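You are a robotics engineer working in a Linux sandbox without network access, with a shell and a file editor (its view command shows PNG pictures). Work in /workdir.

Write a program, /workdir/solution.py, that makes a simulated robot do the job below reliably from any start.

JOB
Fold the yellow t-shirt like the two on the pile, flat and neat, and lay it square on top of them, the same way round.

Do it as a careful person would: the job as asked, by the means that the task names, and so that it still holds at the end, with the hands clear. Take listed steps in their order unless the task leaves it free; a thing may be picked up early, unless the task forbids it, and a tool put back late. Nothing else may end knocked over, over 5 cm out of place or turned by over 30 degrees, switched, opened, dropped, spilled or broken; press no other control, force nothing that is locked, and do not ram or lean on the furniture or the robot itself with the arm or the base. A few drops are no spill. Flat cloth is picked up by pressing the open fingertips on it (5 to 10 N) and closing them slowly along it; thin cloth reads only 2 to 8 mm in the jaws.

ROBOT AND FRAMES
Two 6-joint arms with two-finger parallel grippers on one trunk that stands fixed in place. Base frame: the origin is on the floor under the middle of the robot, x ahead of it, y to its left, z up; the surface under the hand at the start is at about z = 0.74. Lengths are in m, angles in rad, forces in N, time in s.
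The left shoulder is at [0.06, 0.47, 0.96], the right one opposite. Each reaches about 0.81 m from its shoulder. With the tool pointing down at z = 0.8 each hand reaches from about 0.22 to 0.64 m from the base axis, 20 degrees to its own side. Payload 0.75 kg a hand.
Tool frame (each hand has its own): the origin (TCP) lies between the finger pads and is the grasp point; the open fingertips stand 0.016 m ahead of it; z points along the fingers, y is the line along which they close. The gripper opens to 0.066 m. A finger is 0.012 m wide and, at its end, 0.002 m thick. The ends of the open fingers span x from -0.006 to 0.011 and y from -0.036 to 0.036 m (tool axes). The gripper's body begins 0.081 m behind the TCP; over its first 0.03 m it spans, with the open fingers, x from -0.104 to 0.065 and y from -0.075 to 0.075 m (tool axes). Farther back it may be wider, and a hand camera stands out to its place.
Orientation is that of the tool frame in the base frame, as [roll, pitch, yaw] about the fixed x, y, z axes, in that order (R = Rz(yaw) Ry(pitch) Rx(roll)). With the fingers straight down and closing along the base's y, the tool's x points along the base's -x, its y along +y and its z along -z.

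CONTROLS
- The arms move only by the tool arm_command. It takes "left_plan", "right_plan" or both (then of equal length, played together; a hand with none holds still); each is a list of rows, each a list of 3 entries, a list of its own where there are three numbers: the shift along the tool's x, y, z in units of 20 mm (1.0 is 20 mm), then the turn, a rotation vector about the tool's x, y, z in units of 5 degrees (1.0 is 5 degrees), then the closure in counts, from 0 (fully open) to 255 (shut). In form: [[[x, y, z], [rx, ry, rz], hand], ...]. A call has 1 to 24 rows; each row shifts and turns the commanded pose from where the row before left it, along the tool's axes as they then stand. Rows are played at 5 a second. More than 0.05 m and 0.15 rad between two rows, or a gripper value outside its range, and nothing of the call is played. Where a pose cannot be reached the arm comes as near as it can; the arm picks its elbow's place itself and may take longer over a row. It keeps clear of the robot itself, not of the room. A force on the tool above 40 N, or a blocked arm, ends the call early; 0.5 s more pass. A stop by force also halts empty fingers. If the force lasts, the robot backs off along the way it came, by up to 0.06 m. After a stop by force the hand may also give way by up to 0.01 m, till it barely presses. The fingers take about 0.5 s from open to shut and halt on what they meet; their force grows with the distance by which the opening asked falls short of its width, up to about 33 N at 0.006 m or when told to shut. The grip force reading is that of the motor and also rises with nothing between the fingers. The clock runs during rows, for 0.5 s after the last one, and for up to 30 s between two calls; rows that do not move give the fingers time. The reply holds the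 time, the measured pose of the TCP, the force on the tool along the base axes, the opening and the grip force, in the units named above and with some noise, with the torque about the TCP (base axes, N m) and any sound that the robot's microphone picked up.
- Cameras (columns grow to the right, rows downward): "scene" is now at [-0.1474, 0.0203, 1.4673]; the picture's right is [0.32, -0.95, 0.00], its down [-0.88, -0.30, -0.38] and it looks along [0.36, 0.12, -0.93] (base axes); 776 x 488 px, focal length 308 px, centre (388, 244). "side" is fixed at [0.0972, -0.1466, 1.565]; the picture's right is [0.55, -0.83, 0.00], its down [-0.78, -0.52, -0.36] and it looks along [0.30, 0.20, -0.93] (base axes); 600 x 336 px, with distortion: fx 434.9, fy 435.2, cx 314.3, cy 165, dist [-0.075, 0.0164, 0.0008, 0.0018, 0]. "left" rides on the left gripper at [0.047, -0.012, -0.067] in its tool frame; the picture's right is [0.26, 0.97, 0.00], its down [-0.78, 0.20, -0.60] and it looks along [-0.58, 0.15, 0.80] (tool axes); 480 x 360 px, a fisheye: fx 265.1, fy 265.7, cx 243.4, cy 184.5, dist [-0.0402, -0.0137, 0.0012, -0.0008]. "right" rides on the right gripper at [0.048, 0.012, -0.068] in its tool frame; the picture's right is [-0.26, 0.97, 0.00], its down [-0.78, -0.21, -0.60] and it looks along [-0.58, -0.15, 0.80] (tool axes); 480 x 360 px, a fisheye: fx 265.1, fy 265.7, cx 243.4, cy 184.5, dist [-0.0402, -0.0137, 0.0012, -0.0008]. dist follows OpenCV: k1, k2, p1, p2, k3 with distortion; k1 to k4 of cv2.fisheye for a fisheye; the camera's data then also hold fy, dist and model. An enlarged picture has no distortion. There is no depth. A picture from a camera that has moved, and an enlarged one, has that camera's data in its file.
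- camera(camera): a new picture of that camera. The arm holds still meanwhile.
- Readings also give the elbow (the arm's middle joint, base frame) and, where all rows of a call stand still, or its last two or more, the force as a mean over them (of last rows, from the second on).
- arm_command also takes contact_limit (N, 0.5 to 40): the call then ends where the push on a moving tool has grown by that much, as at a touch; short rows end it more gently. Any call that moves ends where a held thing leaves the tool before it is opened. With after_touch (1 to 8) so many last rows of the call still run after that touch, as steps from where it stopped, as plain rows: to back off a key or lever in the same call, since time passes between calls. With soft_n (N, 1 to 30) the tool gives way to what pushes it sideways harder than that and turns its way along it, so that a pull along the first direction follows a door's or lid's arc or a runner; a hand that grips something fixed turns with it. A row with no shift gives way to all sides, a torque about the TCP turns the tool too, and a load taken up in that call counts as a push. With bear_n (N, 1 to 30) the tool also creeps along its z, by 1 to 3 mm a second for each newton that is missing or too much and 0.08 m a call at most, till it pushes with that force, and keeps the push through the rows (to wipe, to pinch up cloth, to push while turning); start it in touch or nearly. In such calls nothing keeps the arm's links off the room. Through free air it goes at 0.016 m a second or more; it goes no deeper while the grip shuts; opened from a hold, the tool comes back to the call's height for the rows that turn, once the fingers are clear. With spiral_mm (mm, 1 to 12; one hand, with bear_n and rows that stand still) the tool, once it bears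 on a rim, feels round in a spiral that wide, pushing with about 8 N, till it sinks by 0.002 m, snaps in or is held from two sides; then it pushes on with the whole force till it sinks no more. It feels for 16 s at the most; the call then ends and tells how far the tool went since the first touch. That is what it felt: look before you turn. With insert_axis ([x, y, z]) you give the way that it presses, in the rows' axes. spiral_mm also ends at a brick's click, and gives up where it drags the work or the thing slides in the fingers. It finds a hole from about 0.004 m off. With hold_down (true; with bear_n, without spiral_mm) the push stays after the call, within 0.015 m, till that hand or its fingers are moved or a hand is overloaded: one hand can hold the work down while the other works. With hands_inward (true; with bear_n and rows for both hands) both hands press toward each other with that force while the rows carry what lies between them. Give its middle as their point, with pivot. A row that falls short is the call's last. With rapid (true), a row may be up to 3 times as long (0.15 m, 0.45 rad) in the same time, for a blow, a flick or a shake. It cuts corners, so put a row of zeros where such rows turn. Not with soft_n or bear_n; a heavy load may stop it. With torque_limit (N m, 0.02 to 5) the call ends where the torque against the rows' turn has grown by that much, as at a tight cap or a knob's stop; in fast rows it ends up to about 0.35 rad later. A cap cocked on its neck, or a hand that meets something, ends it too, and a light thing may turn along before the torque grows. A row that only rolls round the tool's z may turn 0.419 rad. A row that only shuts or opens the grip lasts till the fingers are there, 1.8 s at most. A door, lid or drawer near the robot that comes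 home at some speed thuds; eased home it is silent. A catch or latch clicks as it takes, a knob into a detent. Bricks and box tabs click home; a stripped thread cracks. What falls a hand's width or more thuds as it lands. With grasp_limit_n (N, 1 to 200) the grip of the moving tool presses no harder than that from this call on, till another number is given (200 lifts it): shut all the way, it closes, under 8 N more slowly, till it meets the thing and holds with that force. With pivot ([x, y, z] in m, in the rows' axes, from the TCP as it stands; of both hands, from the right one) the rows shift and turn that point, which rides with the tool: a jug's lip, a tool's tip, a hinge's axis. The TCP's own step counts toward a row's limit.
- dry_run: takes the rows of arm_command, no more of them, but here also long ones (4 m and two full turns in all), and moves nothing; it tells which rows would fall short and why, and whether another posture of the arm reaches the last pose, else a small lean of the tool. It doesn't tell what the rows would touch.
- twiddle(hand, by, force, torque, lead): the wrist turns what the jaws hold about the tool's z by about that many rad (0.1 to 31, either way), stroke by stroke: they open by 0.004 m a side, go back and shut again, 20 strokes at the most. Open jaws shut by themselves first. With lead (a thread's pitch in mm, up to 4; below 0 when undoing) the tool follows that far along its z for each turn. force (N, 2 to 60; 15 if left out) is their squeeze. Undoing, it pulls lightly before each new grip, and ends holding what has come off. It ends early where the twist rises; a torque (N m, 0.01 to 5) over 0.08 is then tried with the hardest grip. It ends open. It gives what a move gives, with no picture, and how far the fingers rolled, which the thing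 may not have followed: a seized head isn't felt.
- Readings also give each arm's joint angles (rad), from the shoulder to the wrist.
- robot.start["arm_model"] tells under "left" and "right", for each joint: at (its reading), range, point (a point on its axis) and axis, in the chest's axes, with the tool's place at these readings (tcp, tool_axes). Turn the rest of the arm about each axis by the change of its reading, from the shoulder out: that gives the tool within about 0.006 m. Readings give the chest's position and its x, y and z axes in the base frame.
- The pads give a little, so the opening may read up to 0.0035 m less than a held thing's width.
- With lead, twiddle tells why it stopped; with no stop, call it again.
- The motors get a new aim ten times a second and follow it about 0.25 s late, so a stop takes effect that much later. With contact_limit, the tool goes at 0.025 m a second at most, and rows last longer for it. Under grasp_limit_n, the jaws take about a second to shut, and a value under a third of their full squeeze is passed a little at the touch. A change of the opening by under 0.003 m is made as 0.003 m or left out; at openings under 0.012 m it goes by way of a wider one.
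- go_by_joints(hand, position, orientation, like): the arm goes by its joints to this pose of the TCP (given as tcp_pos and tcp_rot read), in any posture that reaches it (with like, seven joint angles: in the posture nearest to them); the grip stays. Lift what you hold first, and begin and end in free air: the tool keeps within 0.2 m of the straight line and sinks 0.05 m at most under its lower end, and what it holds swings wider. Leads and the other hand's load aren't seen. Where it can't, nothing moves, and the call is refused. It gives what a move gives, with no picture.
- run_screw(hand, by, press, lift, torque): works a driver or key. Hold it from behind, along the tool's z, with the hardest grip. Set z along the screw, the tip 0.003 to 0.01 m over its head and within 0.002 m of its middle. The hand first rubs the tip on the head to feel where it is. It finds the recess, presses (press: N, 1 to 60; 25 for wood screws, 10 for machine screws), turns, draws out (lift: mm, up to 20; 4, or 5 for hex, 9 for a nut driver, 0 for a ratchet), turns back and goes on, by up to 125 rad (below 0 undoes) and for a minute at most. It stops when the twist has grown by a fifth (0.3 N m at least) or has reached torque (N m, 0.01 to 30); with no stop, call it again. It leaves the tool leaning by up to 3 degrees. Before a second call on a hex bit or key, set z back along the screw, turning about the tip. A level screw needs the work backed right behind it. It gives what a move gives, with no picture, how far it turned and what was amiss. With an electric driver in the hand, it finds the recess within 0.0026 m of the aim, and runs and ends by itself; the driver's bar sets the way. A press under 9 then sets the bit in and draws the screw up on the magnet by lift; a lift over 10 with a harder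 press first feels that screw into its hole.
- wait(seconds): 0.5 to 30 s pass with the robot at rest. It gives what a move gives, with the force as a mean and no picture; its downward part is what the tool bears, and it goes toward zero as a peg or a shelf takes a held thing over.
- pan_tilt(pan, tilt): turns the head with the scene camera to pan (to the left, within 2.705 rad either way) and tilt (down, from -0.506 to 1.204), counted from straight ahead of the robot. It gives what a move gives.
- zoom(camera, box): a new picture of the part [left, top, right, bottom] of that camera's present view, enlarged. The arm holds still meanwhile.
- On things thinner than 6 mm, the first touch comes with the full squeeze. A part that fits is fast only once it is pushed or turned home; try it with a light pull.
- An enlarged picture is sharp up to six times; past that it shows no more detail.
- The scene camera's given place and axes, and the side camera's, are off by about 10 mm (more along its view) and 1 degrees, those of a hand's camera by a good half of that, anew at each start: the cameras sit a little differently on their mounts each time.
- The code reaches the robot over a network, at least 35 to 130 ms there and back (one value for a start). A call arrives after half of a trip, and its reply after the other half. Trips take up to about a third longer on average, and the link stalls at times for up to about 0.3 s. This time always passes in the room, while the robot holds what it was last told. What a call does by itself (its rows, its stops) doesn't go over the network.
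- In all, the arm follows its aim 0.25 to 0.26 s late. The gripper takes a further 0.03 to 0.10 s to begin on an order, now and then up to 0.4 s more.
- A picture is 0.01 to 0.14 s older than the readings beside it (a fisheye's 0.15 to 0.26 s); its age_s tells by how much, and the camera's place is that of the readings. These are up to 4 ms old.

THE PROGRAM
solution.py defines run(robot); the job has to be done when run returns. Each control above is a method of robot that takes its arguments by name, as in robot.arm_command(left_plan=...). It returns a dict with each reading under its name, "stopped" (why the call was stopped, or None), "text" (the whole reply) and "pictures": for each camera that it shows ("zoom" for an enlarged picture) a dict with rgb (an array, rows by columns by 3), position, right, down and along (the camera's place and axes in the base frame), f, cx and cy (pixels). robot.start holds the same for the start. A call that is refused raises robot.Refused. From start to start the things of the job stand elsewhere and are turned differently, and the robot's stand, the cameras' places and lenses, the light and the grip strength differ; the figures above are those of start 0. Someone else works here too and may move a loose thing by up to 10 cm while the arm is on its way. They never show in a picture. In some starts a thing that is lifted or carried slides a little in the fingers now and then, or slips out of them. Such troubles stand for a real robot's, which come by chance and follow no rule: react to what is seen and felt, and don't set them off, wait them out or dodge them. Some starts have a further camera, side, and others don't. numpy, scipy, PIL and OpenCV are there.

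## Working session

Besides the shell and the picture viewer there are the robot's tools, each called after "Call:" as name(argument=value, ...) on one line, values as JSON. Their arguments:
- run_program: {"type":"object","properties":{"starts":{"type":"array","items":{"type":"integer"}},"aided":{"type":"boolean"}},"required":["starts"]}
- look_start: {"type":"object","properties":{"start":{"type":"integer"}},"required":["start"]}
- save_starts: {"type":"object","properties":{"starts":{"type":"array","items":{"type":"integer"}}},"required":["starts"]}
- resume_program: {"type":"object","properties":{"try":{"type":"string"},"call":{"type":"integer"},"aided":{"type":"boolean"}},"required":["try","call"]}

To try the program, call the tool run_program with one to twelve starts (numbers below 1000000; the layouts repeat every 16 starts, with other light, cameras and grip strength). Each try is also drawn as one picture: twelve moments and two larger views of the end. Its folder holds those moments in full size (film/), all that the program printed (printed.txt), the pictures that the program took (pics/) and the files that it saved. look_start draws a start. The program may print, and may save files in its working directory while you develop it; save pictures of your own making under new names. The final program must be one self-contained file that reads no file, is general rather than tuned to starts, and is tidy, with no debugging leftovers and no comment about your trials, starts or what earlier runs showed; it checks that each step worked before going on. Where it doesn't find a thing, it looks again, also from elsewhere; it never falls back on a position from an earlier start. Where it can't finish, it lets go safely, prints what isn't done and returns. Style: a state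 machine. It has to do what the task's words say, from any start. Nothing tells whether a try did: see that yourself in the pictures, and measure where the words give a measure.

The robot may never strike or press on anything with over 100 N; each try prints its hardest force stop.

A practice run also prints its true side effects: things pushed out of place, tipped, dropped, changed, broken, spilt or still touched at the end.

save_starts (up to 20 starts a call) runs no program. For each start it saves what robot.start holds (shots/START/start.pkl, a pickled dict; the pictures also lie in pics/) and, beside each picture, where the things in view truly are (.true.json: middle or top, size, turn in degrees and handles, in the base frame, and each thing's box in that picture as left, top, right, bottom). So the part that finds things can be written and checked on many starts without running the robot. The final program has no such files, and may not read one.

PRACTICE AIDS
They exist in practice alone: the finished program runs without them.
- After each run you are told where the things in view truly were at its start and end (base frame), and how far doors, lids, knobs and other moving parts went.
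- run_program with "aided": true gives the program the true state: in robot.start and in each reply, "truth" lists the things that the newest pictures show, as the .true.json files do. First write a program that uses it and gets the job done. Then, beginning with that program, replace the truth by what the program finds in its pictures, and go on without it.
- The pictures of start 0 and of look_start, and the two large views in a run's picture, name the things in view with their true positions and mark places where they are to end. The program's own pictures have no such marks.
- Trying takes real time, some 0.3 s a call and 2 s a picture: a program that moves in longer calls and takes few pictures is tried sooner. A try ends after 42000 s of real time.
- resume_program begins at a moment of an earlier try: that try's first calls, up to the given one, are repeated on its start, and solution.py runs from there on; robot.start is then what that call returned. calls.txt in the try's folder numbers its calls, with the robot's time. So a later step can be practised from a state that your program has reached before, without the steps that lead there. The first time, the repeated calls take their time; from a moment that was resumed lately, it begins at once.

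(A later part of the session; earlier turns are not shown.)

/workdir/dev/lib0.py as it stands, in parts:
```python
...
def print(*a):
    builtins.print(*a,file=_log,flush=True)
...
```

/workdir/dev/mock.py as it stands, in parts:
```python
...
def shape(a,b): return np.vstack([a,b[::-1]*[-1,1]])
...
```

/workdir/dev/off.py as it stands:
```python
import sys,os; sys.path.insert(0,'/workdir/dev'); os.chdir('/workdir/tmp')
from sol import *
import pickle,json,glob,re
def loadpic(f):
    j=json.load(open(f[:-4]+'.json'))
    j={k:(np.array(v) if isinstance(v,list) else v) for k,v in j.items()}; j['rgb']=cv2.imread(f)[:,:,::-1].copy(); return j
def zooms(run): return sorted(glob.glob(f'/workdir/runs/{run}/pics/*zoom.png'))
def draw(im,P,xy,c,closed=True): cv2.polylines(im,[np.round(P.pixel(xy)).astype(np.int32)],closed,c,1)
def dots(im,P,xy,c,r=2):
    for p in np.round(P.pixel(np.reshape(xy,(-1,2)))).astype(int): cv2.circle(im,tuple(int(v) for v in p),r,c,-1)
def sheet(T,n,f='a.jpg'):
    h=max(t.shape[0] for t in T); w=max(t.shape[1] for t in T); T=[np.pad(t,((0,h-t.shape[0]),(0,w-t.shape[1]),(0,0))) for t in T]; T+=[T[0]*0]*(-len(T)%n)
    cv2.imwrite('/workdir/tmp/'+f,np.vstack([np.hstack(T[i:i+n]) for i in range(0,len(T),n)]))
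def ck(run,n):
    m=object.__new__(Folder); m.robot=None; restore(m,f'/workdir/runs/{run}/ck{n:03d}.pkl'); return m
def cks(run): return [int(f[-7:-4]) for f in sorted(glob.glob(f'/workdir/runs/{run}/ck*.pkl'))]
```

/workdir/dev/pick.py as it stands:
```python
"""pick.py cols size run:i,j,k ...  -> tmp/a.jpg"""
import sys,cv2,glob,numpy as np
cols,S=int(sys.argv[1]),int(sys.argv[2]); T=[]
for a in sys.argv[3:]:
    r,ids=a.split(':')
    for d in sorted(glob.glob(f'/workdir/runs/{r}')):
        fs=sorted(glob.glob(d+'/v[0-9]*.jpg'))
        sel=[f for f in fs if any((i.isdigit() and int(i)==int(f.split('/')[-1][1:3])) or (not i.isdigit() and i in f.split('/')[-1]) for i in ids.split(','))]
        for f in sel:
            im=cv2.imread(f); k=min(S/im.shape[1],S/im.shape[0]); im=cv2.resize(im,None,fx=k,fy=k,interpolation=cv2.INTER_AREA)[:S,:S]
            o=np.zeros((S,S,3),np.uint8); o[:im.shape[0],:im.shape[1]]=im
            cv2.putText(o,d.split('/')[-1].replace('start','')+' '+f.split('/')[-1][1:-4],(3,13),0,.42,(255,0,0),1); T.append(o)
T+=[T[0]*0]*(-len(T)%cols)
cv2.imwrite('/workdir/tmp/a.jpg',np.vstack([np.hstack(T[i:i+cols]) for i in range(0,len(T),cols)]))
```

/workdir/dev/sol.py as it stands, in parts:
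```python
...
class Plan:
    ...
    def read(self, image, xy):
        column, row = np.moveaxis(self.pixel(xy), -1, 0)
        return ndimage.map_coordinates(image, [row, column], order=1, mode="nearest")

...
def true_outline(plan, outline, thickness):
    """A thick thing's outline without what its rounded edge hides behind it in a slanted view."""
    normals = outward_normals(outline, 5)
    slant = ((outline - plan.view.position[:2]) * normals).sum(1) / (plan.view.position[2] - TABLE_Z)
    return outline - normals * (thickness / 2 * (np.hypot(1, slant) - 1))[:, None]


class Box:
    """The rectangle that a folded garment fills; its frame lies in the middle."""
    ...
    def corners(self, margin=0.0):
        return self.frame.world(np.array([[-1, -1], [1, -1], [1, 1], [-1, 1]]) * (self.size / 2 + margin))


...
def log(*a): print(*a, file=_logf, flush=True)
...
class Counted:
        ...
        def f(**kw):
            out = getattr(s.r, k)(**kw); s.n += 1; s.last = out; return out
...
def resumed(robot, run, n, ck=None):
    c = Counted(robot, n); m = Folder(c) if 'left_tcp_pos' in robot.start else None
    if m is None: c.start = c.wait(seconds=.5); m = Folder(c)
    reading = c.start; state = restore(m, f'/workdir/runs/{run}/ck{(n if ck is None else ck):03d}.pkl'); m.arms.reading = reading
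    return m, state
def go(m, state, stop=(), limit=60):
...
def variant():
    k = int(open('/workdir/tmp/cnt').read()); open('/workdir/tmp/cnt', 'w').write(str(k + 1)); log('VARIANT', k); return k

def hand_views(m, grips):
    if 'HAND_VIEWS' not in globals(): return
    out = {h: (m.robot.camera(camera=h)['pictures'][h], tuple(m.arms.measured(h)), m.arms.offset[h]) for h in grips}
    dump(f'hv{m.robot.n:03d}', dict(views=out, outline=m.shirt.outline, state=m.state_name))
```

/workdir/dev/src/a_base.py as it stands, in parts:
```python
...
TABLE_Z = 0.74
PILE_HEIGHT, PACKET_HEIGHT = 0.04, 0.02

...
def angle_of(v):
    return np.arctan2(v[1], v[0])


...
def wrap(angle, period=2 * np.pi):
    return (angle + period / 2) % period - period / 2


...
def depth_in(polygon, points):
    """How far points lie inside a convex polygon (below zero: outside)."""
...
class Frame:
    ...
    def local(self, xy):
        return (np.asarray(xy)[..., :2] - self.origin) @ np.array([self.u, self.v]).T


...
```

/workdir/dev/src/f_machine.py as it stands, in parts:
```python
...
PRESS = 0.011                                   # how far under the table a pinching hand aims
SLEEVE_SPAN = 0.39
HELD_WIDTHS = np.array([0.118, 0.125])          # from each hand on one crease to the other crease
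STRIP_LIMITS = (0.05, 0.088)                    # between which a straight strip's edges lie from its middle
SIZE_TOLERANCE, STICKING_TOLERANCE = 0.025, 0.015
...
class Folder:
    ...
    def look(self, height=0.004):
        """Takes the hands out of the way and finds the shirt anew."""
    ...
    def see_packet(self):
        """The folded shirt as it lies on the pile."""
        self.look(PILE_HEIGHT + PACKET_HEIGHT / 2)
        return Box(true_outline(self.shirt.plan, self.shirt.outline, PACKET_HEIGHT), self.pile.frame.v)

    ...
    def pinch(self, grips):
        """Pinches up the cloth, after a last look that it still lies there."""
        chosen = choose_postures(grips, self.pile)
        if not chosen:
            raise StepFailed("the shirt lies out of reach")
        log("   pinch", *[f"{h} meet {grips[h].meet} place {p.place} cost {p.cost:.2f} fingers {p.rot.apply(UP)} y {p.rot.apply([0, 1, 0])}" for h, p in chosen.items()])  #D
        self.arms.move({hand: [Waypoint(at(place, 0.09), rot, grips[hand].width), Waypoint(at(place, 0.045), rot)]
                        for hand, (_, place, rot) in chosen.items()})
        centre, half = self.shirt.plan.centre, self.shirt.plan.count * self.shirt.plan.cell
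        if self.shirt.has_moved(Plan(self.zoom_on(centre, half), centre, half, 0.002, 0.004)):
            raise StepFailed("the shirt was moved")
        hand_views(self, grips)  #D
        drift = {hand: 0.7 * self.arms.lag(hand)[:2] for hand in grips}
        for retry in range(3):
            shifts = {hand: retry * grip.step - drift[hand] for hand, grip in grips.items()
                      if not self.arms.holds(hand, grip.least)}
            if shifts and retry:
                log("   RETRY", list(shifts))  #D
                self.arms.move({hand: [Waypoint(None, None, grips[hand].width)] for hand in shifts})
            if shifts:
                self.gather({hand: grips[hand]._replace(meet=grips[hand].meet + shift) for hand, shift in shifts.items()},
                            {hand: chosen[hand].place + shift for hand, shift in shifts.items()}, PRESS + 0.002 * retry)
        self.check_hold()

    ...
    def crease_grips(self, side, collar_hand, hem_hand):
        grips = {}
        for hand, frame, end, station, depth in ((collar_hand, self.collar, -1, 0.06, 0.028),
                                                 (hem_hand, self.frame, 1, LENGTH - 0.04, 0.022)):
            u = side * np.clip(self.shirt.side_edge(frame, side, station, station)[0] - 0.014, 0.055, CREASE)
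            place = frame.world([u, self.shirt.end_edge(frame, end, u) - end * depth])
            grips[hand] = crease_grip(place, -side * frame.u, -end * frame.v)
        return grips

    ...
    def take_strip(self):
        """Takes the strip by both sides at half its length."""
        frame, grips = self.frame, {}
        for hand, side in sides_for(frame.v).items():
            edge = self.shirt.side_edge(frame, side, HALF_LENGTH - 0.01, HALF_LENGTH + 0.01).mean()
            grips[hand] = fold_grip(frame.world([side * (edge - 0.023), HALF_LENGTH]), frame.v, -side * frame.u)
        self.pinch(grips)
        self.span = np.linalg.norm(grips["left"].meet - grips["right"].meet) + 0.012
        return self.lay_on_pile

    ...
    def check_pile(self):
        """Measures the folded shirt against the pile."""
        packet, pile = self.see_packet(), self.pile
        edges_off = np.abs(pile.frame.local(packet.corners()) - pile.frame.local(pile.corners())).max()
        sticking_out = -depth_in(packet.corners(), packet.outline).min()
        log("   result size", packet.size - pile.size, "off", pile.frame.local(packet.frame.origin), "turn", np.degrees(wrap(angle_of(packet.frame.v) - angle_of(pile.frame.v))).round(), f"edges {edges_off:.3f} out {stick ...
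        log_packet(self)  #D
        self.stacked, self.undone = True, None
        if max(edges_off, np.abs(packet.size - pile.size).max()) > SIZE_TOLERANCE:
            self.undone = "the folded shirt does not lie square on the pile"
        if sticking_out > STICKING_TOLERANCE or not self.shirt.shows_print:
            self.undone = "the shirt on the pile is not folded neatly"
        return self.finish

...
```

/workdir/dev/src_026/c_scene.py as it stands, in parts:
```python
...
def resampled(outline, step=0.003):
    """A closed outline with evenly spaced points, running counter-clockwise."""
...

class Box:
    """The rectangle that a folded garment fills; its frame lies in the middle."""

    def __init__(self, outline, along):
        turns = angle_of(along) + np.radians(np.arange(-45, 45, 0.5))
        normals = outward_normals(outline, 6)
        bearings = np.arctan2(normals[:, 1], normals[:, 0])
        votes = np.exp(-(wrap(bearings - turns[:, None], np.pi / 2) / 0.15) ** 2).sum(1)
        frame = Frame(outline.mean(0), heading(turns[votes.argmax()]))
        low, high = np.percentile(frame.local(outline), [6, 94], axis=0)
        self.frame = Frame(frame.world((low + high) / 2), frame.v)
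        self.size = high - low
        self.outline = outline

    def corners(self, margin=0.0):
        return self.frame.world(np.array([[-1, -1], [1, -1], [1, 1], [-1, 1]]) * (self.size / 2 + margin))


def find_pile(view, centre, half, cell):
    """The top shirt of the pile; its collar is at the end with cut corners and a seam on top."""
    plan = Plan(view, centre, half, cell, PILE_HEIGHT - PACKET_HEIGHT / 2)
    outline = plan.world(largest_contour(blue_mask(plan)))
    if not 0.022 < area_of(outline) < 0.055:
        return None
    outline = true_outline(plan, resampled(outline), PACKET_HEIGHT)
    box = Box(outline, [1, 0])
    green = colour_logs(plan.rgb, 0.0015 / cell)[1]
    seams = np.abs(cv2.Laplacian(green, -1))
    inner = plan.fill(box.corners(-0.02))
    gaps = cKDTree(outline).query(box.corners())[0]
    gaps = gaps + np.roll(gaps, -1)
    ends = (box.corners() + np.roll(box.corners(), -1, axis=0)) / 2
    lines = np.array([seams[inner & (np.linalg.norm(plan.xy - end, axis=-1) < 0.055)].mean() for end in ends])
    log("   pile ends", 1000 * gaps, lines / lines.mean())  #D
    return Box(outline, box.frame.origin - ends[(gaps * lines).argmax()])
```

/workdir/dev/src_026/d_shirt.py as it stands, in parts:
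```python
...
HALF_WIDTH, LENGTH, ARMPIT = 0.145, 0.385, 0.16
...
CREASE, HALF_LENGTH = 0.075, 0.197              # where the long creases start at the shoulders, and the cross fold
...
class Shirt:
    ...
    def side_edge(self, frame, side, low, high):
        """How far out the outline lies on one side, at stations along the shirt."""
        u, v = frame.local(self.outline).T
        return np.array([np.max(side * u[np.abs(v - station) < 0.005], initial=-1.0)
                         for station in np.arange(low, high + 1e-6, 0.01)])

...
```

Call:
resume_program(try="025_start45", call=50, aided=true)

```text
start 45: the program ran to its end; ended at 83 s after 12 calls; force stops 0; side effects: none; picture: runs/028_start45/film.png
truly, at the start (base frame, m): yellow t-shirt middle [0.327, 0.021, 0.763], its own corners (two of the hem, then the upper outer ends) [[0.236, 0.013, 0.742], [0.298, -0.055, 0.755], [0.37, -0.074, 0.752], [0.305, 0.126, 0.741]], the middle of its top edge [0.429, -0.027, 0.755], 24% lying open; folded blue t-shirt middle [0.348, -0.272, 0.77], turned -72.0 degrees; folded red t-shirt middle [0.351, -0.261, 0.75], turned -75.0 degrees
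truly, at the end (base frame, m): yellow t-shirt middle [0.334, -0.278, 0.795], its own corners (two of the hem, then the upper outer ends) [[0.379, -0.181, 0.786], [0.404, -0.321, 0.785], [0.398, -0.273, 0.785], [0.376, -0.3, 0.789]], the middle of its top edge [0.423, -0.223, 0.782], 30% lying open; folded blue t-shirt middle [0.348, -0.272, 0.77], turned -72.0 degrees; folded red t-shirt middle [0.351, -0.261, 0.75], turned -75.0 degrees
Not done: the folded shirt does not lie square on the pile.
```

```bash
cd /workdir; python3 dev/shape.py 025_start45 027 028; cp tmp/a.jpg tmp/b.jpg; grep -h "result\|VARIANT\|TRUE" runs/027*/log.txt runs/028*/log.txt | cut -c1-250; python3 dev/pick.py 4 450 027_start45:laid 028_start45:packet,laid 2>&1 | tail -3; python3 -c "
import cv2,numpy as np
a=cv2.imread('tmp/a.jpg');b=cv2.imread('tmp/b.jpg');w=max(a.shape[1],b.shape[1])
p=lambda x:np.pad(x,((0,0),(0,w-x.shape[1]),(0,0)))
cv2.imwrite('tmp/a.jpg',np.vstack([p(b),p(a)]))"
```

```text
025 45 strip 0.146 u -98 104 v -103 108 size 203x211 minrect 203x206 fill 0.82 median w 188 fold w 165 out 8 10
027 45 strip  u -102 100 v -100 109 size 202x210 minrect 201x207 fill 0.83 median w 188 fold w 169 out 5 9
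028 45 strip  u -103 104 v -103 107 size 207x210 minrect 204x207 fill 0.83 median w 190 fold w 168 out 9 7
VARIANT 0
   TRUE on pile: corners [[-73.0, 106.0], [81.0, 84.0], [89.0, -68.0], [-104.0, -63.0]] centre [-0. 18.] neck [-33. -82.] own [[-77.0, -54.0], [60.0, -45.0], [13.0, -57.0], [37.0, -17.0]] top 0.82 pile [0.348, -0.272, 0.77] -72.0
   result size [0.023 0.009] off [0.003 0.004] turn 7.0 edges 0.027 out 0.008
VARIANT 1
   TRUE on pile: corners [[-75.0, 99.0], [77.0, 92.0], [97.0, -62.0], [-94.0, -74.0]] centre [ 1. 15.] neck [-23. -86.] own [[-77.0, -58.0], [64.0, -38.0], [16.0, -47.0], [35.0, -18.0]] top 0.819 pile [0.348, -0.272, 0.77] -72.0
   result size [0.028 0.011] off [ 0.009 -0.   ] turn 10.0 edges 0.039 out 0.008
```

View /workdir/tmp/a.jpg

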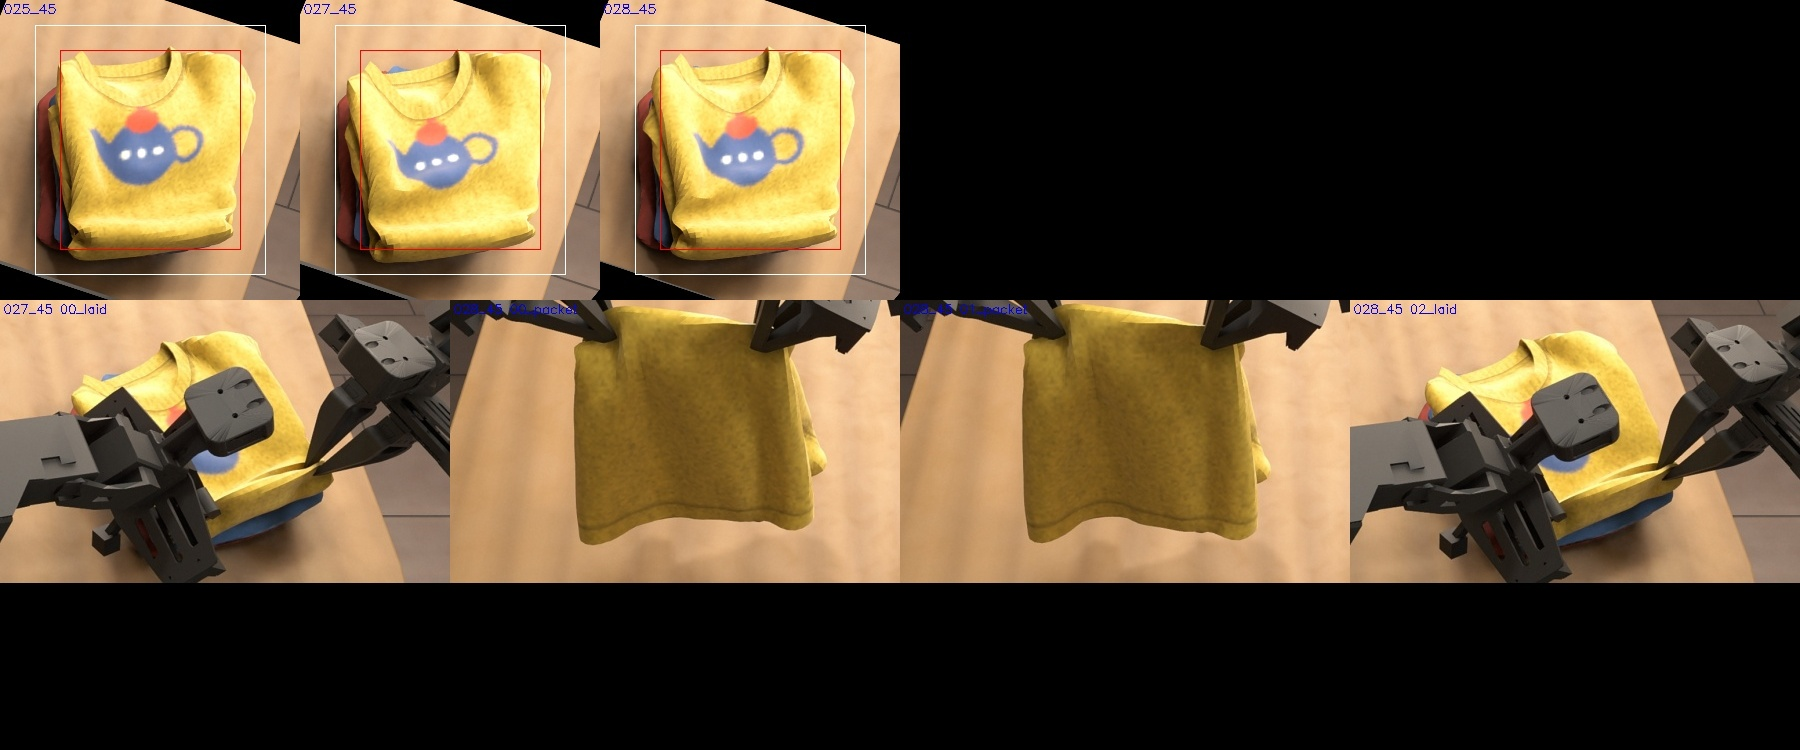

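```bash
cd /workdir; sed -n 67,80p runs/025_start45/log.txt | cut -c1-250; sed -i 's/side \* (edge - 0.023), HALF_LENGTH/side * (edge - FOLD_DEPTH), HALF_LENGTH/; s/^SLEEVE_SPAN = 0.39$/SLEEVE_SPAN = 0.39\nFOLD_DEPTH = 0.023                              # how far inside its edges the strip is taken/' dev/src/f_machine.py
cat > dev/x_e.py <<'E'
def run(robot):
    global FOLD_DEPTH
    m,s=resumed(robot,'025_start45',46); k=variant()
    FOLD_DEPTH=[.035,.045,.023][k]
    go(m,s,(),30)
E
echo 0 > tmp/cnt; python3 dev/build.py dev dev/x_par.py dev/x_e.py
```

```text
STATE take_strip call=46 t=56.1 real=858
   pinch left meet [0.456 0.152] place [0.45  0.153] cost 0.46 fingers [-0.02  -0.564 -0.825] y [ 0.999 -0.035  0.   ] right meet [0.452 0.051] place [0.446 0.052] cost 0.36 fingers [ 0.02   0.564 -0.825] y [-0.999  0.035  0.   ]
  . t=59.8 real=865 n=14 l:[0.448 0.155 0.786] lag[-2  2  1] F[-7  4  3] o=50.2 r:[0.443 0.05  0.783] lag[-3 -2 -2] F[-11 -11   4] o=49.9
  . t=61.0 real=882 n=3 l:[0.454 0.149 0.751] lag[ 3 -2 13] F[-8  6 17] o=50.2 r:[0.449 0.056 0.751] lag[ 0  3 13] F[ -9 -11  13] o=49.9
  . t=63.4 real=948 n=9 l:[0.454 0.149 0.761] lag[-3 -2 -9] F[ 6 -5 -8] o=4.9 r:[0.45  0.053 0.755] lag[ -4   0 -15] F[12 14 -8] o=6.4
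STATE lay_on_pile call=50 t=63.4 real=948
  . t=65.0 real=985 n=5 l:[0.454 0.151 0.996] lag[ -3   0 -14] F[ 1 -1 -6] o=4.9 r:[0.453 0.054 0.99 ] lag[ -2   1 -20] F[ 1  1 -4] o=6.1
   pile ends [28.441 32.799 37.476 33.118] [0.809 0.843 1.622 0.726]
   pile ends [28.004 33.639 38.566 32.931] [0.753 0.825 1.688 0.735]
   pile again [-0. -0.]
  . t=67.8 real=1040 n=10 l:[ 0.433 -0.189  0.999] lag[-3 -1 -6] F[-11  16  -4] o=4.6 r:[ 0.47  -0.287  1.002] lag[-2  9 -3] F[5 2 0] o=6.1
  . t=71.0 real=1113 n=13 l:[ 0.265 -0.246  0.804] lag[ 6  2 -4] F[  4 -12   1] o=4.6 r:[ 0.294 -0.349  0.811] lag[0 6 3] F[ 6  1 -2] o=6.1
  . t=72.9 real=1156 n=6 l:[ 0.247 -0.199  0.864] lag[  2   6 -24] F[ 0 -1 -6] o=29.6 r:[ 0.307 -0.392  0.883] lag[-2  5 -5] F[ 0  0 -6] o=30.2
STATE check_pile call=59 t=72.9 real=1156
```

Call:
resume_program(try="025_start45", call=46, aided=true)

```text
start 45: the program ran to its end; ended at 79 s after 17 calls; force stops 0; side effects: none; picture: runs/029_start45/film.png
truly, at the start (base frame, m): yellow t-shirt middle [0.327, 0.021, 0.763], its own corners (two of the hem, then the upper outer ends) [[0.236, 0.013, 0.742], [0.298, -0.055, 0.755], [0.37, -0.074, 0.752], [0.305, 0.126, 0.741]], the middle of its top edge [0.429, -0.027, 0.755], 24% lying open; folded blue t-shirt middle [0.348, -0.272, 0.77], turned -72.0 degrees; folded red t-shirt middle [0.351, -0.261, 0.75], turned -75.0 degrees
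truly, at the end (base frame, m): yellow t-shirt middle [0.34, -0.273, 0.794], its own corners (two of the hem, then the upper outer ends) [[0.397, -0.207, 0.785], [0.399, -0.328, 0.801], [0.41, -0.269, 0.786], [0.403, -0.28, 0.783]], the middle of its top edge [0.428, -0.209, 0.782], 31% lying open; folded blue t-shirt middle [0.348, -0.272, 0.77], turned -72.0 degrees; folded red t-shirt middle [0.351, -0.261, 0.75], turned -75.0 degrees
Not done: the folded shirt does not lie square on the pile.
```

Call:
resume_program(try="025_start45", call=46, aided=true)

```text
start 45: the program ran to its end; ended at 74 s after 37 calls; force stops 0; side effects: none; picture: runs/030_start45/film.png
truly, at the start (base frame, m): yellow t-shirt middle [0.327, 0.021, 0.763], its own corners (two of the hem, then the upper outer ends) [[0.236, 0.013, 0.742], [0.298, -0.055, 0.755], [0.37, -0.074, 0.752], [0.305, 0.126, 0.741]], the middle of its top edge [0.429, -0.027, 0.755], 24% lying open; folded blue t-shirt middle [0.348, -0.272, 0.77], turned -72.0 degrees; folded red t-shirt middle [0.351, -0.261, 0.75], turned -75.0 degrees
truly, at the end (base frame, m): yellow t-shirt middle [0.463, 0.096, 0.749], its own corners (two of the hem, then the upper outer ends) [[0.259, 0.121, 0.742], [0.279, 0.103, 0.742], [0.566, 0.098, 0.75], [0.529, 0.055, 0.741]], the middle of its top edge [0.637, 0.1, 0.742], 45% lying open; folded blue t-shirt middle [0.348, -0.272, 0.77], turned -72.0 degrees; folded red t-shirt middle [0.351, -0.261, 0.75], turned -75.0 degrees
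take_strip failed: the shirt lies out of reach
take_strip failed: the shirt lies out of reach
take_strip failed: the shirt lies out of reach
take_strip failed: the shirt lies out of reach
take_strip failed: the shirt lies out of reach
take_strip failed: the shirt lies out of reach
take_strip failed: the shirt lies out of reach
take_strip failed: the shirt lies out of reach
Not done: the shirt is not folded.
```

Call:
resume_program(try="025_start45", call=46, aided=true)

```text
start 45: the program ran to its end; ended at 78 s after 17 calls; force stops 0; side effects: none; picture: runs/031_start45/film.png
truly, at the start (base frame, m): yellow t-shirt middle [0.327, 0.021, 0.763], its own corners (two of the hem, then the upper outer ends) [[0.236, 0.013, 0.742], [0.298, -0.055, 0.755], [0.37, -0.074, 0.752], [0.305, 0.126, 0.741]], the middle of its top edge [0.429, -0.027, 0.755], 24% lying open; folded blue t-shirt middle [0.348, -0.272, 0.77], turned -72.0 degrees; folded red t-shirt middle [0.351, -0.261, 0.75], turned -75.0 degrees
truly, at the end (base frame, m): yellow t-shirt middle [0.336, -0.274, 0.796], its own corners (two of the hem, then the upper outer ends) [[0.383, -0.202, 0.783], [0.415, -0.319, 0.788], [0.406, -0.263, 0.782], [0.389, -0.282, 0.786]], the middle of its top edge [0.423, -0.223, 0.783], 29% lying open; folded blue t-shirt middle [0.348, -0.272, 0.77], turned -72.0 degrees; folded red t-shirt middle [0.351, -0.261, 0.75], turned -75.0 degrees
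Not done: the folded shirt does not lie square on the pile.
```

```bash
cd /workdir; python3 dev/shape.py 025_start45 029 031; cp tmp/a.jpg tmp/b.jpg; grep -h "result\|VARIANT\|TRUE\|pinch\|  \. t" runs/029*/log.txt runs/031*/log.txt | cut -c1-250; python3 dev/pick.py 4 450 029_start45:packet,laid 031_start45:packet,laid 2>&1 | tail -3; cat > dev/both.py <<'E'
import cv2,numpy as np
a=cv2.imread('/workdir/tmp/a.jpg');b=cv2.imread('/workdir/tmp/b.jpg');w=max(a.shape[1],b.shape[1])
p=lambda x:np.pad(x,((0,0),(0,w-x.shape[1]),(0,0)))
o=np.vstack([p(b),p(a)]); o=o[:np.flatnonzero(o.max((1,2))>30).max()+1]
cv2.imwrite('/workdir/tmp/a.jpg',o)
E
python3 dev/both.py
```

```text
025 45 strip 0.146 u -98 104 v -103 108 size 203x211 minrect 203x206 fill 0.82 median w 188 fold w 165 out 8 10
029 45 strip  u -107 102 v -110 101 size 210x212 minrect 204x208 fill 0.84 median w 194 fold w 169 out 11 6
031 45 strip  u -105 102 v -99 107 size 207x206 minrect 203x207 fill 0.81 median w 181 fold w 162 out 18 8
VARIANT 0
   pinch left meet [0.455 0.138] place [0.449 0.139] cost 0.59 fingers [-0.022 -0.644 -0.765] y [ 0.999 -0.035  0.   ] right meet [0.453 0.065] place [0.447 0.066] cost 0.50 fingers [ 0.022  0.644 -0.765] y [-0.999  0.035  0.   ]
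  . t=60.0 real=618 n=15 l:[0.447 0.141 0.788] lag[-3  3  3] F[-8  5  5] o=52.2 r:[0.445 0.064 0.783] lag[-2 -2 -2] F[ -9 -10   4] o=51.9
  . t=61.2 real=637 n=3 l:[0.455 0.135 0.753] lag[ 3 -1 15] F[-8  7 18] o=52.5 r:[0.45  0.071 0.752] lag[ 3  4 14] F[-10 -10  11] o=51.9
  . t=63.6 real=693 n=9 l:[0.455 0.134 0.762] lag[-2 -2 -8] F[ 9 -4 -8] o=5.5 r:[0.45  0.066 0.754] lag[ -3   0 -16] F[12 13 -8] o=5.2
  . t=65.2 real=721 n=5 l:[0.455 0.137 0.996] lag[ -3   0 -14] F[ 0 -1 -5] o=5.5 r:[0.452 0.068 1.01 ] lag[-2  1  0] F[-13 -14  -4] o=5.2
  . t=68.0 real=770 n=10 l:[ 0.44  -0.202  0.998] lag[-1  0 -7] F[-11  19  -2] o=5.5 r:[ 0.468 -0.278  1.001] lag[ 1  4 -4] F[10  4  0] o=5.2
  . t=71.4 real=836 n=14 l:[ 0.268 -0.261  0.808] lag[4 0 0] F[ 2 -8  2] o=5.5 r:[ 0.291 -0.338  0.812] lag[1 3 4] F[3 0 2] o=5.2
  . t=73.4 real=881 n=7 l:[ 0.248 -0.213  0.866] lag[ -1   5 -22] F[ 0 -2 -6] o=30.4 r:[ 0.301 -0.38   0.885] lag[-3  4 -3] F[ 0  2 -6] o=30.2
  . t=77.4 real=891 n=17 l:[0.235 0.498 1.006] lag[-5 -2 -4] F[-3 -1 -6] o=30.4 r:[ 0.238 -0.498  1.006] lag[-2  2 -4] F[ 1  1 -5] o=33.1
   TRUE on pile: corners [[-73.0, 96.0], [70.0, 90.0], [74.0, -80.0], [-107.0, -79.0]] centre [-2.  8.] neck [-35. -96.] own [[-47.0, -67.0], [69.0, -31.0], [16.0, -60.0], [25.0, -50.0]] top 0.824 pile [0.348, -0.272, 0.77] -72.0
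   result size [0.029 0.012] off [ 0.003 -0.004] turn 7.0 edges 0.029 out 0.006
  . t=78.5 real=896 n=2 l:[0.236 0.499 1.006] lag[-4 -1 -4] F[-3 -3 -5] o=30.4 r:[ 0.238 -0.498  1.007] lag[-2  2 -3] F[ 2  0 -5] o=33.1
VARIANT 2
   pinch left meet [0.456 0.15 ] place [0.45  0.151] cost 0.60 fingers [-0.022 -0.644 -0.765] y [ 0.999 -0.035  0.   ] right meet [0.452 0.053] place [0.446 0.054] cost 0.36 fingers [ 0.02   0.564 -0.825] y [-0.999  0.035  0.   ]
  . t=59.8 real=7 n=14 l:[0.448 0.152 0.786] lag[-2  2  1] F[-8  4  4] o=52.2 r:[0.444 0.051 0.783] lag[-3 -2 -2] F[-10 -11   3] o=51.9
  . t=61.0 real=22 n=3 l:[0.454 0.147 0.753] lag[ 3 -3 15] F[-8  7 19] o=52.5 r:[0.449 0.058 0.751] lag[ 1  3 13] F[-10 -10  11] o=51.9
  . t=63.4 real=73 n=9 l:[0.453 0.147 0.761] lag[-4 -2 -9] F[ 6 -3 -8] o=6.1 r:[0.45  0.054 0.753] lag[ -4  -1 -17] F[11 12 -7] o=6.4
  . t=65.0 real=104 n=5 l:[0.454 0.15  0.997] lag[ -3   1 -13] F[-1  0 -6] o=6.1 r:[0.453 0.056 0.991] lag[ -1   1 -19] F[ 6  6 -2] o=6.4
  . t=67.8 real=168 n=10 l:[ 0.435 -0.192  1.001] lag[-2 -1 -4] F[-10  16  -2] o=5.8 r:[ 0.472 -0.289  1.001] lag[ 0  4 -4] F[ 7  4 -1] o=6.4
  . t=71.4 real=307 n=13 l:[ 0.266 -0.248  0.806] lag[ 6  2 -2] F[-6 20  3] o=5.8 r:[ 0.294 -0.349  0.811] lag[0 4 3] F[4 0 0] o=6.4
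  . t=73.4 real=343 n=7 l:[ 0.243 -0.201  0.865] lag[ -2   6 -23] F[-1  0 -6] o=29.9 r:[ 0.305 -0.391  0.885] lag[-4  5 -3] F[ 0  2 -6] o=30.4
  . t=77.2 real=349 n=16 l:[0.237 0.499 1.005] lag[-3 -1 -5] F[-3 -1 -6] o=32.8 r:[ 0.239 -0.498  1.006] lag[-1  2 -4] F[ 2  2 -5] o=30.4
   TRUE on pile: corners [[-73.0, 100.0], [73.0, 92.0], [91.0, -59.0], [-101.0, -68.0]] centre [-2. 12.] neck [-23. -86.] own [[-56.0, -55.0], [65.0, -49.0], [9.0, -58.0], [22.0, -36.0]] top 0.822 pile [0.348, -0.272, 0.77] -72.0
   result size [0.024 0.009] off [0.005 0.003] turn 7.0 edges 0.028 out 0.009
  . t=78.3 real=354 n=2 l:[0.237 0.499 1.005] lag[-3 -1 -5] F[-2 -3 -6] o=32.8 r:[ 0.238 -0.498  1.006] lag[-2  2 -4] F[ 3  1 -5] o=30.4
```

View /workdir/tmp/a.jpg

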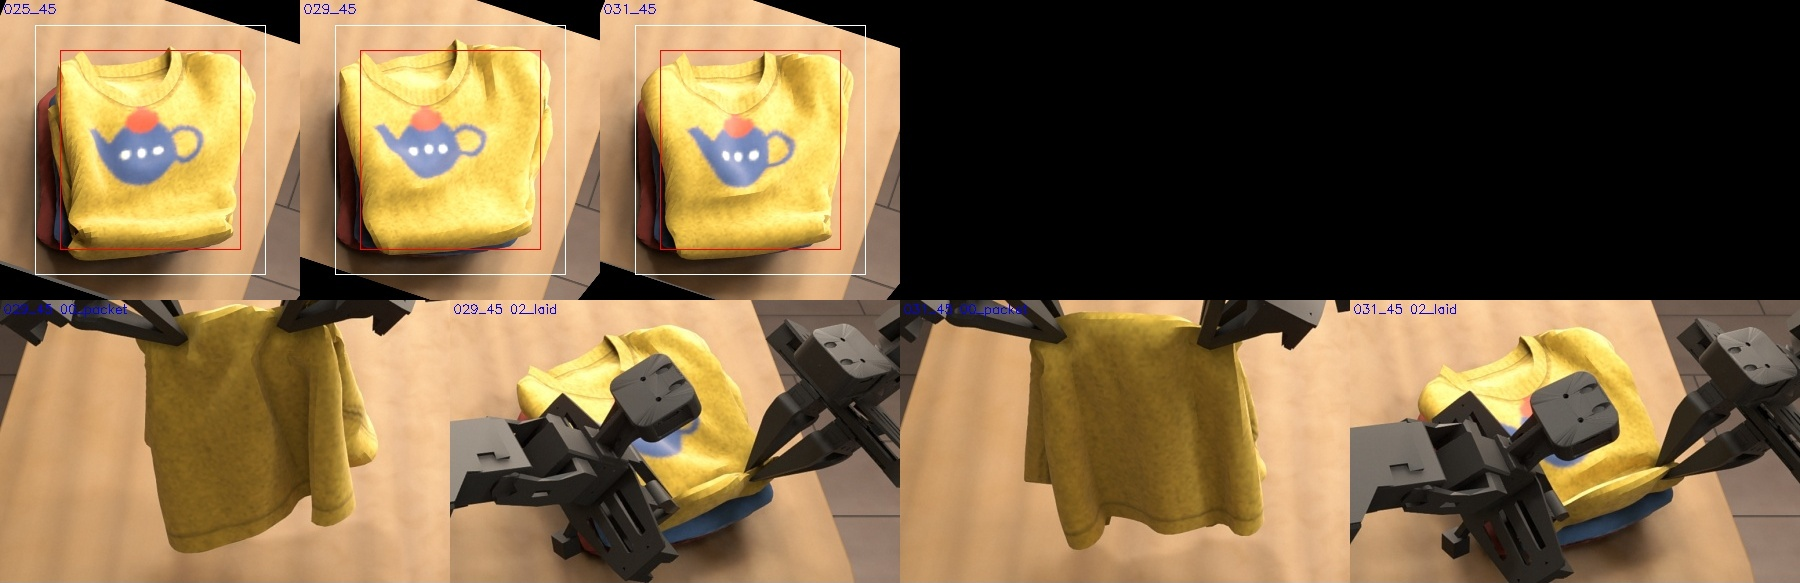

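```bash
cd /workdir; cat > tmp/t3.py <<'E'
import sys; sys.path.insert(0,'/workdir/dev')
from off import *
for d in sorted(glob.glob('/workdir/runs/02[5-9]_*')+glob.glob('/workdir/runs/03*')):
    run=d.split('/')[-1]; L=open(d+'/log.txt').read()
    n=re.findall(r'STATE finish call=(\d+)',L)
    if not n or 'STATE check_pile' not in L: continue
    m=ck(run,int(n[0])); f=m.pile.frame
    o=true_outline(m.shirt.plan,m.shirt.outline,.026)
    s=''
    for q in (0,3):
        a,b=(np.percentile(f.local(x),[q,100-q],axis=0)*1000 for x in (m.pile.outline,o))
        s+=f' | pile {np.diff(a,axis=0)[0].round()} size {(np.diff(b,axis=0)-np.diff(a,axis=0))[0].round()} edges {(b-a).round().ravel()}'
    B=Box(o,f.v); print(run[:3],run[9:],s,f'out {-1000*depth_in(B.corners(),o).min():.0f}')
E
python3 tmp/t3.py
```

```text
025 20  | pile [168. 184.] size [14.  7.] edges [-21.  -1.  -7.   6.] | pile [167. 181.] size [13.  6.] edges [-21.   0.  -8.   6.] out 6
025 30  | pile [173. 189.] size [1. 4.] edges [  0. -10.   2.  -6.] | pile [172. 185.] size [-2.  3.] edges [ 3. -9.  1. -6.] out 7
025 45  | pile [175. 192.] size [27. 19.] edges [-10.  -5.  17.  14.] | pile [174. 189.] size [24. 17.] edges [-8. -4. 16. 13.] out 9
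025 49  | pile [175. 193.] size [ 8. -6.] edges [12.  1. 19. -5.] | pile [174. 190.] size [ 6. -6.] edges [12.  1. 18. -5.] out 5
025 55  | pile [176. 188.] size [50. 20.] edges [-38. -20.  13.  -0.] | pile [174. 186.] size [46. 15.] edges [-33. -15.  13.  -0.] out 12
026 60  | pile [173. 188.] size [49. 35.] edges [-35. -42.  14.  -7.] | pile [172. 185.] size [47. 35.] edges [-34. -42.  13.  -7.] out 8
026 64  | pile [175. 191.] size [37. 17.] edges [ -8. -12.  29.   5.] | pile [173. 189.] size [35. 17.] edges [ -7. -12.  29.   5.] out 5
026 66  | pile [170. 184.] size [41. 11.] edges [-31.  -3.  11.   8.] | pile [168. 181.] size [40. 10.] edges [-31.  -1.   9.   8.] out 6
026 67  | pile [172. 188.] size [20. 11.] edges [-18.  -8.   2.   3.] | pile [170. 185.] size [19. 11.] edges [-18.  -8.   1.   3.] out 5
026 69  | pile [174. 190.] size [46. 13.] edges [-14. -16.  31.  -3.] | pile [173. 187.] size [43. 10.] edges [-12. -14.  31.  -3.] out 8
026 70  | pile [170. 185.] size [25. 12.] edges [-9. -8. 16.  4.] | pile [169. 183.] size [23. 11.] edges [-9. -7. 14.  4.] out 7
026 72  | pile [171. 190.] size [35. 11.] edges [ -8. -16.  27.  -5.] | pile [171. 187.] size [32.  8.] edges [ -6. -12.  25.  -5.] out 9
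026 73  | pile [175. 190.] size [24. 11.] edges [  3. -12.  26.  -1.] | pile [174. 187.] size [23.  9.] edges [  3. -10.  26.  -1.] out 8
026 75  | pile [171. 188.] size [30. 19.] edges [-13. -16.  17.   3.] | pile [170. 185.] size [26. 15.] edges [-10. -12.  16.   3.] out 8
026 79  | pile [171. 187.] size [30. 12.] edges [-10. -10.  20.   2.] | pile [169. 184.] size [28. 11.] edges [-10.  -9.  18.   2.] out 6
027 45  | pile [175. 192.] size [26. 18.] edges [-13.  -3.  13.  15.] | pile [174. 189.] size [23. 17.] edges [-12.  -3.  11.  14.] out 8
028 45  | pile [175. 192.] size [32. 18.] edges [-15.  -5.  17.  13.] | pile [174. 189.] size [27. 17.] edges [-11.  -5.  16.  13.] out 8
029 45  | pile [175. 192.] size [34. 20.] edges [-19. -12.  15.   7.] | pile [174. 189.] size [33. 17.] edges [-19. -11.  14.   6.] out 6
031 45  | pile [175. 192.] size [32. 13.] edges [-17.  -1.  15.  13.] | pile [174. 189.] size [28. 13.] edges [-15.  -2.  13.  12.] out 9
```

```bash
cd /workdir; python3 - <<'E'
def sub(f,a,b,n=1):
    s=open(f).read(); assert s.count(a)>=1,(f,a); open(f,'w').write(s.replace(a,b))
C,D,E_,F='dev/src/c_scene.py','dev/src/d_shirt.py','dev/src/e_plan.py','dev/src/f_machine.py'
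sub(C,'''class Box:''','''def extent_of(outline, frame):
    """The lowest and the highest (u, v) of an outline, without its small bumps."""
    return np.percentile(frame.local(outline), [6, 94], axis=0)


class Box:''')
sub(C,"low, high = np.percentile(frame.local(outline), [6, 94], axis=0)","low, high = extent_of(outline, frame)")
sub(F,'''        edges_off = np.abs(pile.frame.local(packet.corners()) - pile.frame.local(pile.corners())).max()
''','''        low, high = extent_of(packet.outline, pile.frame) - extent_of(pile.outline, pile.frame)
''')
sub(F,'''        log("   result size", packet.size - pile.size, "off", pile.frame.local(packet.frame.origin), "turn", np.degrees(wrap(angle_of(packet.frame.v) - angle_of(pile.frame.v))).round(), f"edges {edges_off:.3f} out {sticking_out:.3f}")  #D
''','''        log("   result size", high - low, "low", low, "high", high, "turn", np.degrees(wrap(angle_of(packet.frame.v) - angle_of(pile.frame.v))).round(), f"out {sticking_out:.3f}")  #D
''')
sub(F,"if max(edges_off, np.abs(packet.size - pile.size).max()) > SIZE_TOLERANCE:","if np.abs([low, high, high - low]).max() > SIZE_TOLERANCE:")
sub(F,'''        self.look(PILE_HEIGHT + PACKET_HEIGHT / 2)
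        return Box(true_outline(self.shirt.plan, self.shirt.outline, PACKET_HEIGHT), self.pile.frame.v)''','''        self.look(PILE_HEIGHT + PACKET_HEIGHT / 2)
        return Box(true_outline(self.shirt.plan, self.shirt.outline, PACKET_HEIGHT), self.pile.frame.v)''')
sub('dev/src/a_base.py',"PILE_HEIGHT, PACKET_HEIGHT = 0.04, 0.02","PILE_HEIGHT, PACKET_HEIGHT = 0.04, 0.032     # of the two shirts on the pile, and of a freshly folded one")
sub(C,"PILE_HEIGHT - PACKET_HEIGHT / 2","0.75 * PILE_HEIGHT")
sub(C,"resampled(outline), PACKET_HEIGHT)","resampled(outline), PILE_HEIGHT / 2)")
sub(F,"np.array([0.118, 0.125])","np.array([0.113, 0.128])")
sub(F,'''        for hand, frame, end, station, depth in ((collar_hand, self.collar, -1, 0.06, 0.028),
                                                 (hem_hand, self.frame, 1, LENGTH - 0.04, 0.022)):
            u = side * np.clip(self.shirt.side_edge(frame, side, station, station)[0] - 0.014, 0.055, CREASE)
''','''        for hand, frame, end, station, crease, depth in ((collar_hand, self.collar, -1, 0.06, CREASE - 0.005, 0.028),
                                                         (hem_hand, self.frame, 1, LENGTH - 0.04, CREASE, 0.022)):
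            u = side * np.clip(self.shirt.side_edge(frame, side, station, station)[0] - 0.014, 0.055, crease)
''')
sub(F,"FOLD_DEPTH = 0.023                              # how far inside its edges the strip is taken\n","")
sub(F,"edge - FOLD_DEPTH","edge - 0.023")
sub(F,"        hand_views(self, grips)  #D\n","")
E
grep -n "PACKET_HEIGHT" dev/src/*; python3 dev/build.py lib dev/x_par.py; python3 dev/mock.py 0 7 | tail; python3 dev/build.py dev dev/x_par.py dev/x_var.py dev/x_run.py; cat dev/x_var.py
```

```text
dev/src/a_base.py:23:PILE_HEIGHT, PACKET_HEIGHT = 0.04, 0.032     # of the two shirts on the pile, and of a freshly folded one
dev/src/f_machine.py:82:        self.look(PILE_HEIGHT + PACKET_HEIGHT / 2)
dev/src/f_machine.py:83:        return Box(true_outline(self.shirt.plan, self.shirt.outline, PACKET_HEIGHT), self.pile.frame.v)
The shirt lies folded on the pile.
0 t=85 reach 0.0001 gap 0.008 lay_op assess hang_b stretc tuck_s check_ take_s lay_on check_ finish {} [0.65 0.1 ] [-1.  0.]
  shift [0.021 0.269]
The shirt lies folded on the pile.
7 t=114 reach 0.0001 gap 0.007 lay_op assess hang_b stretc tuck_s check_ fetch_ check_ take_s lay_on check_ finish return finish {('pile', 'return_pile', 'right'): np.float64(0.01)} [0.65 0.07] [-1.  0.]
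LIMIT=130
VARIANTS={}
```

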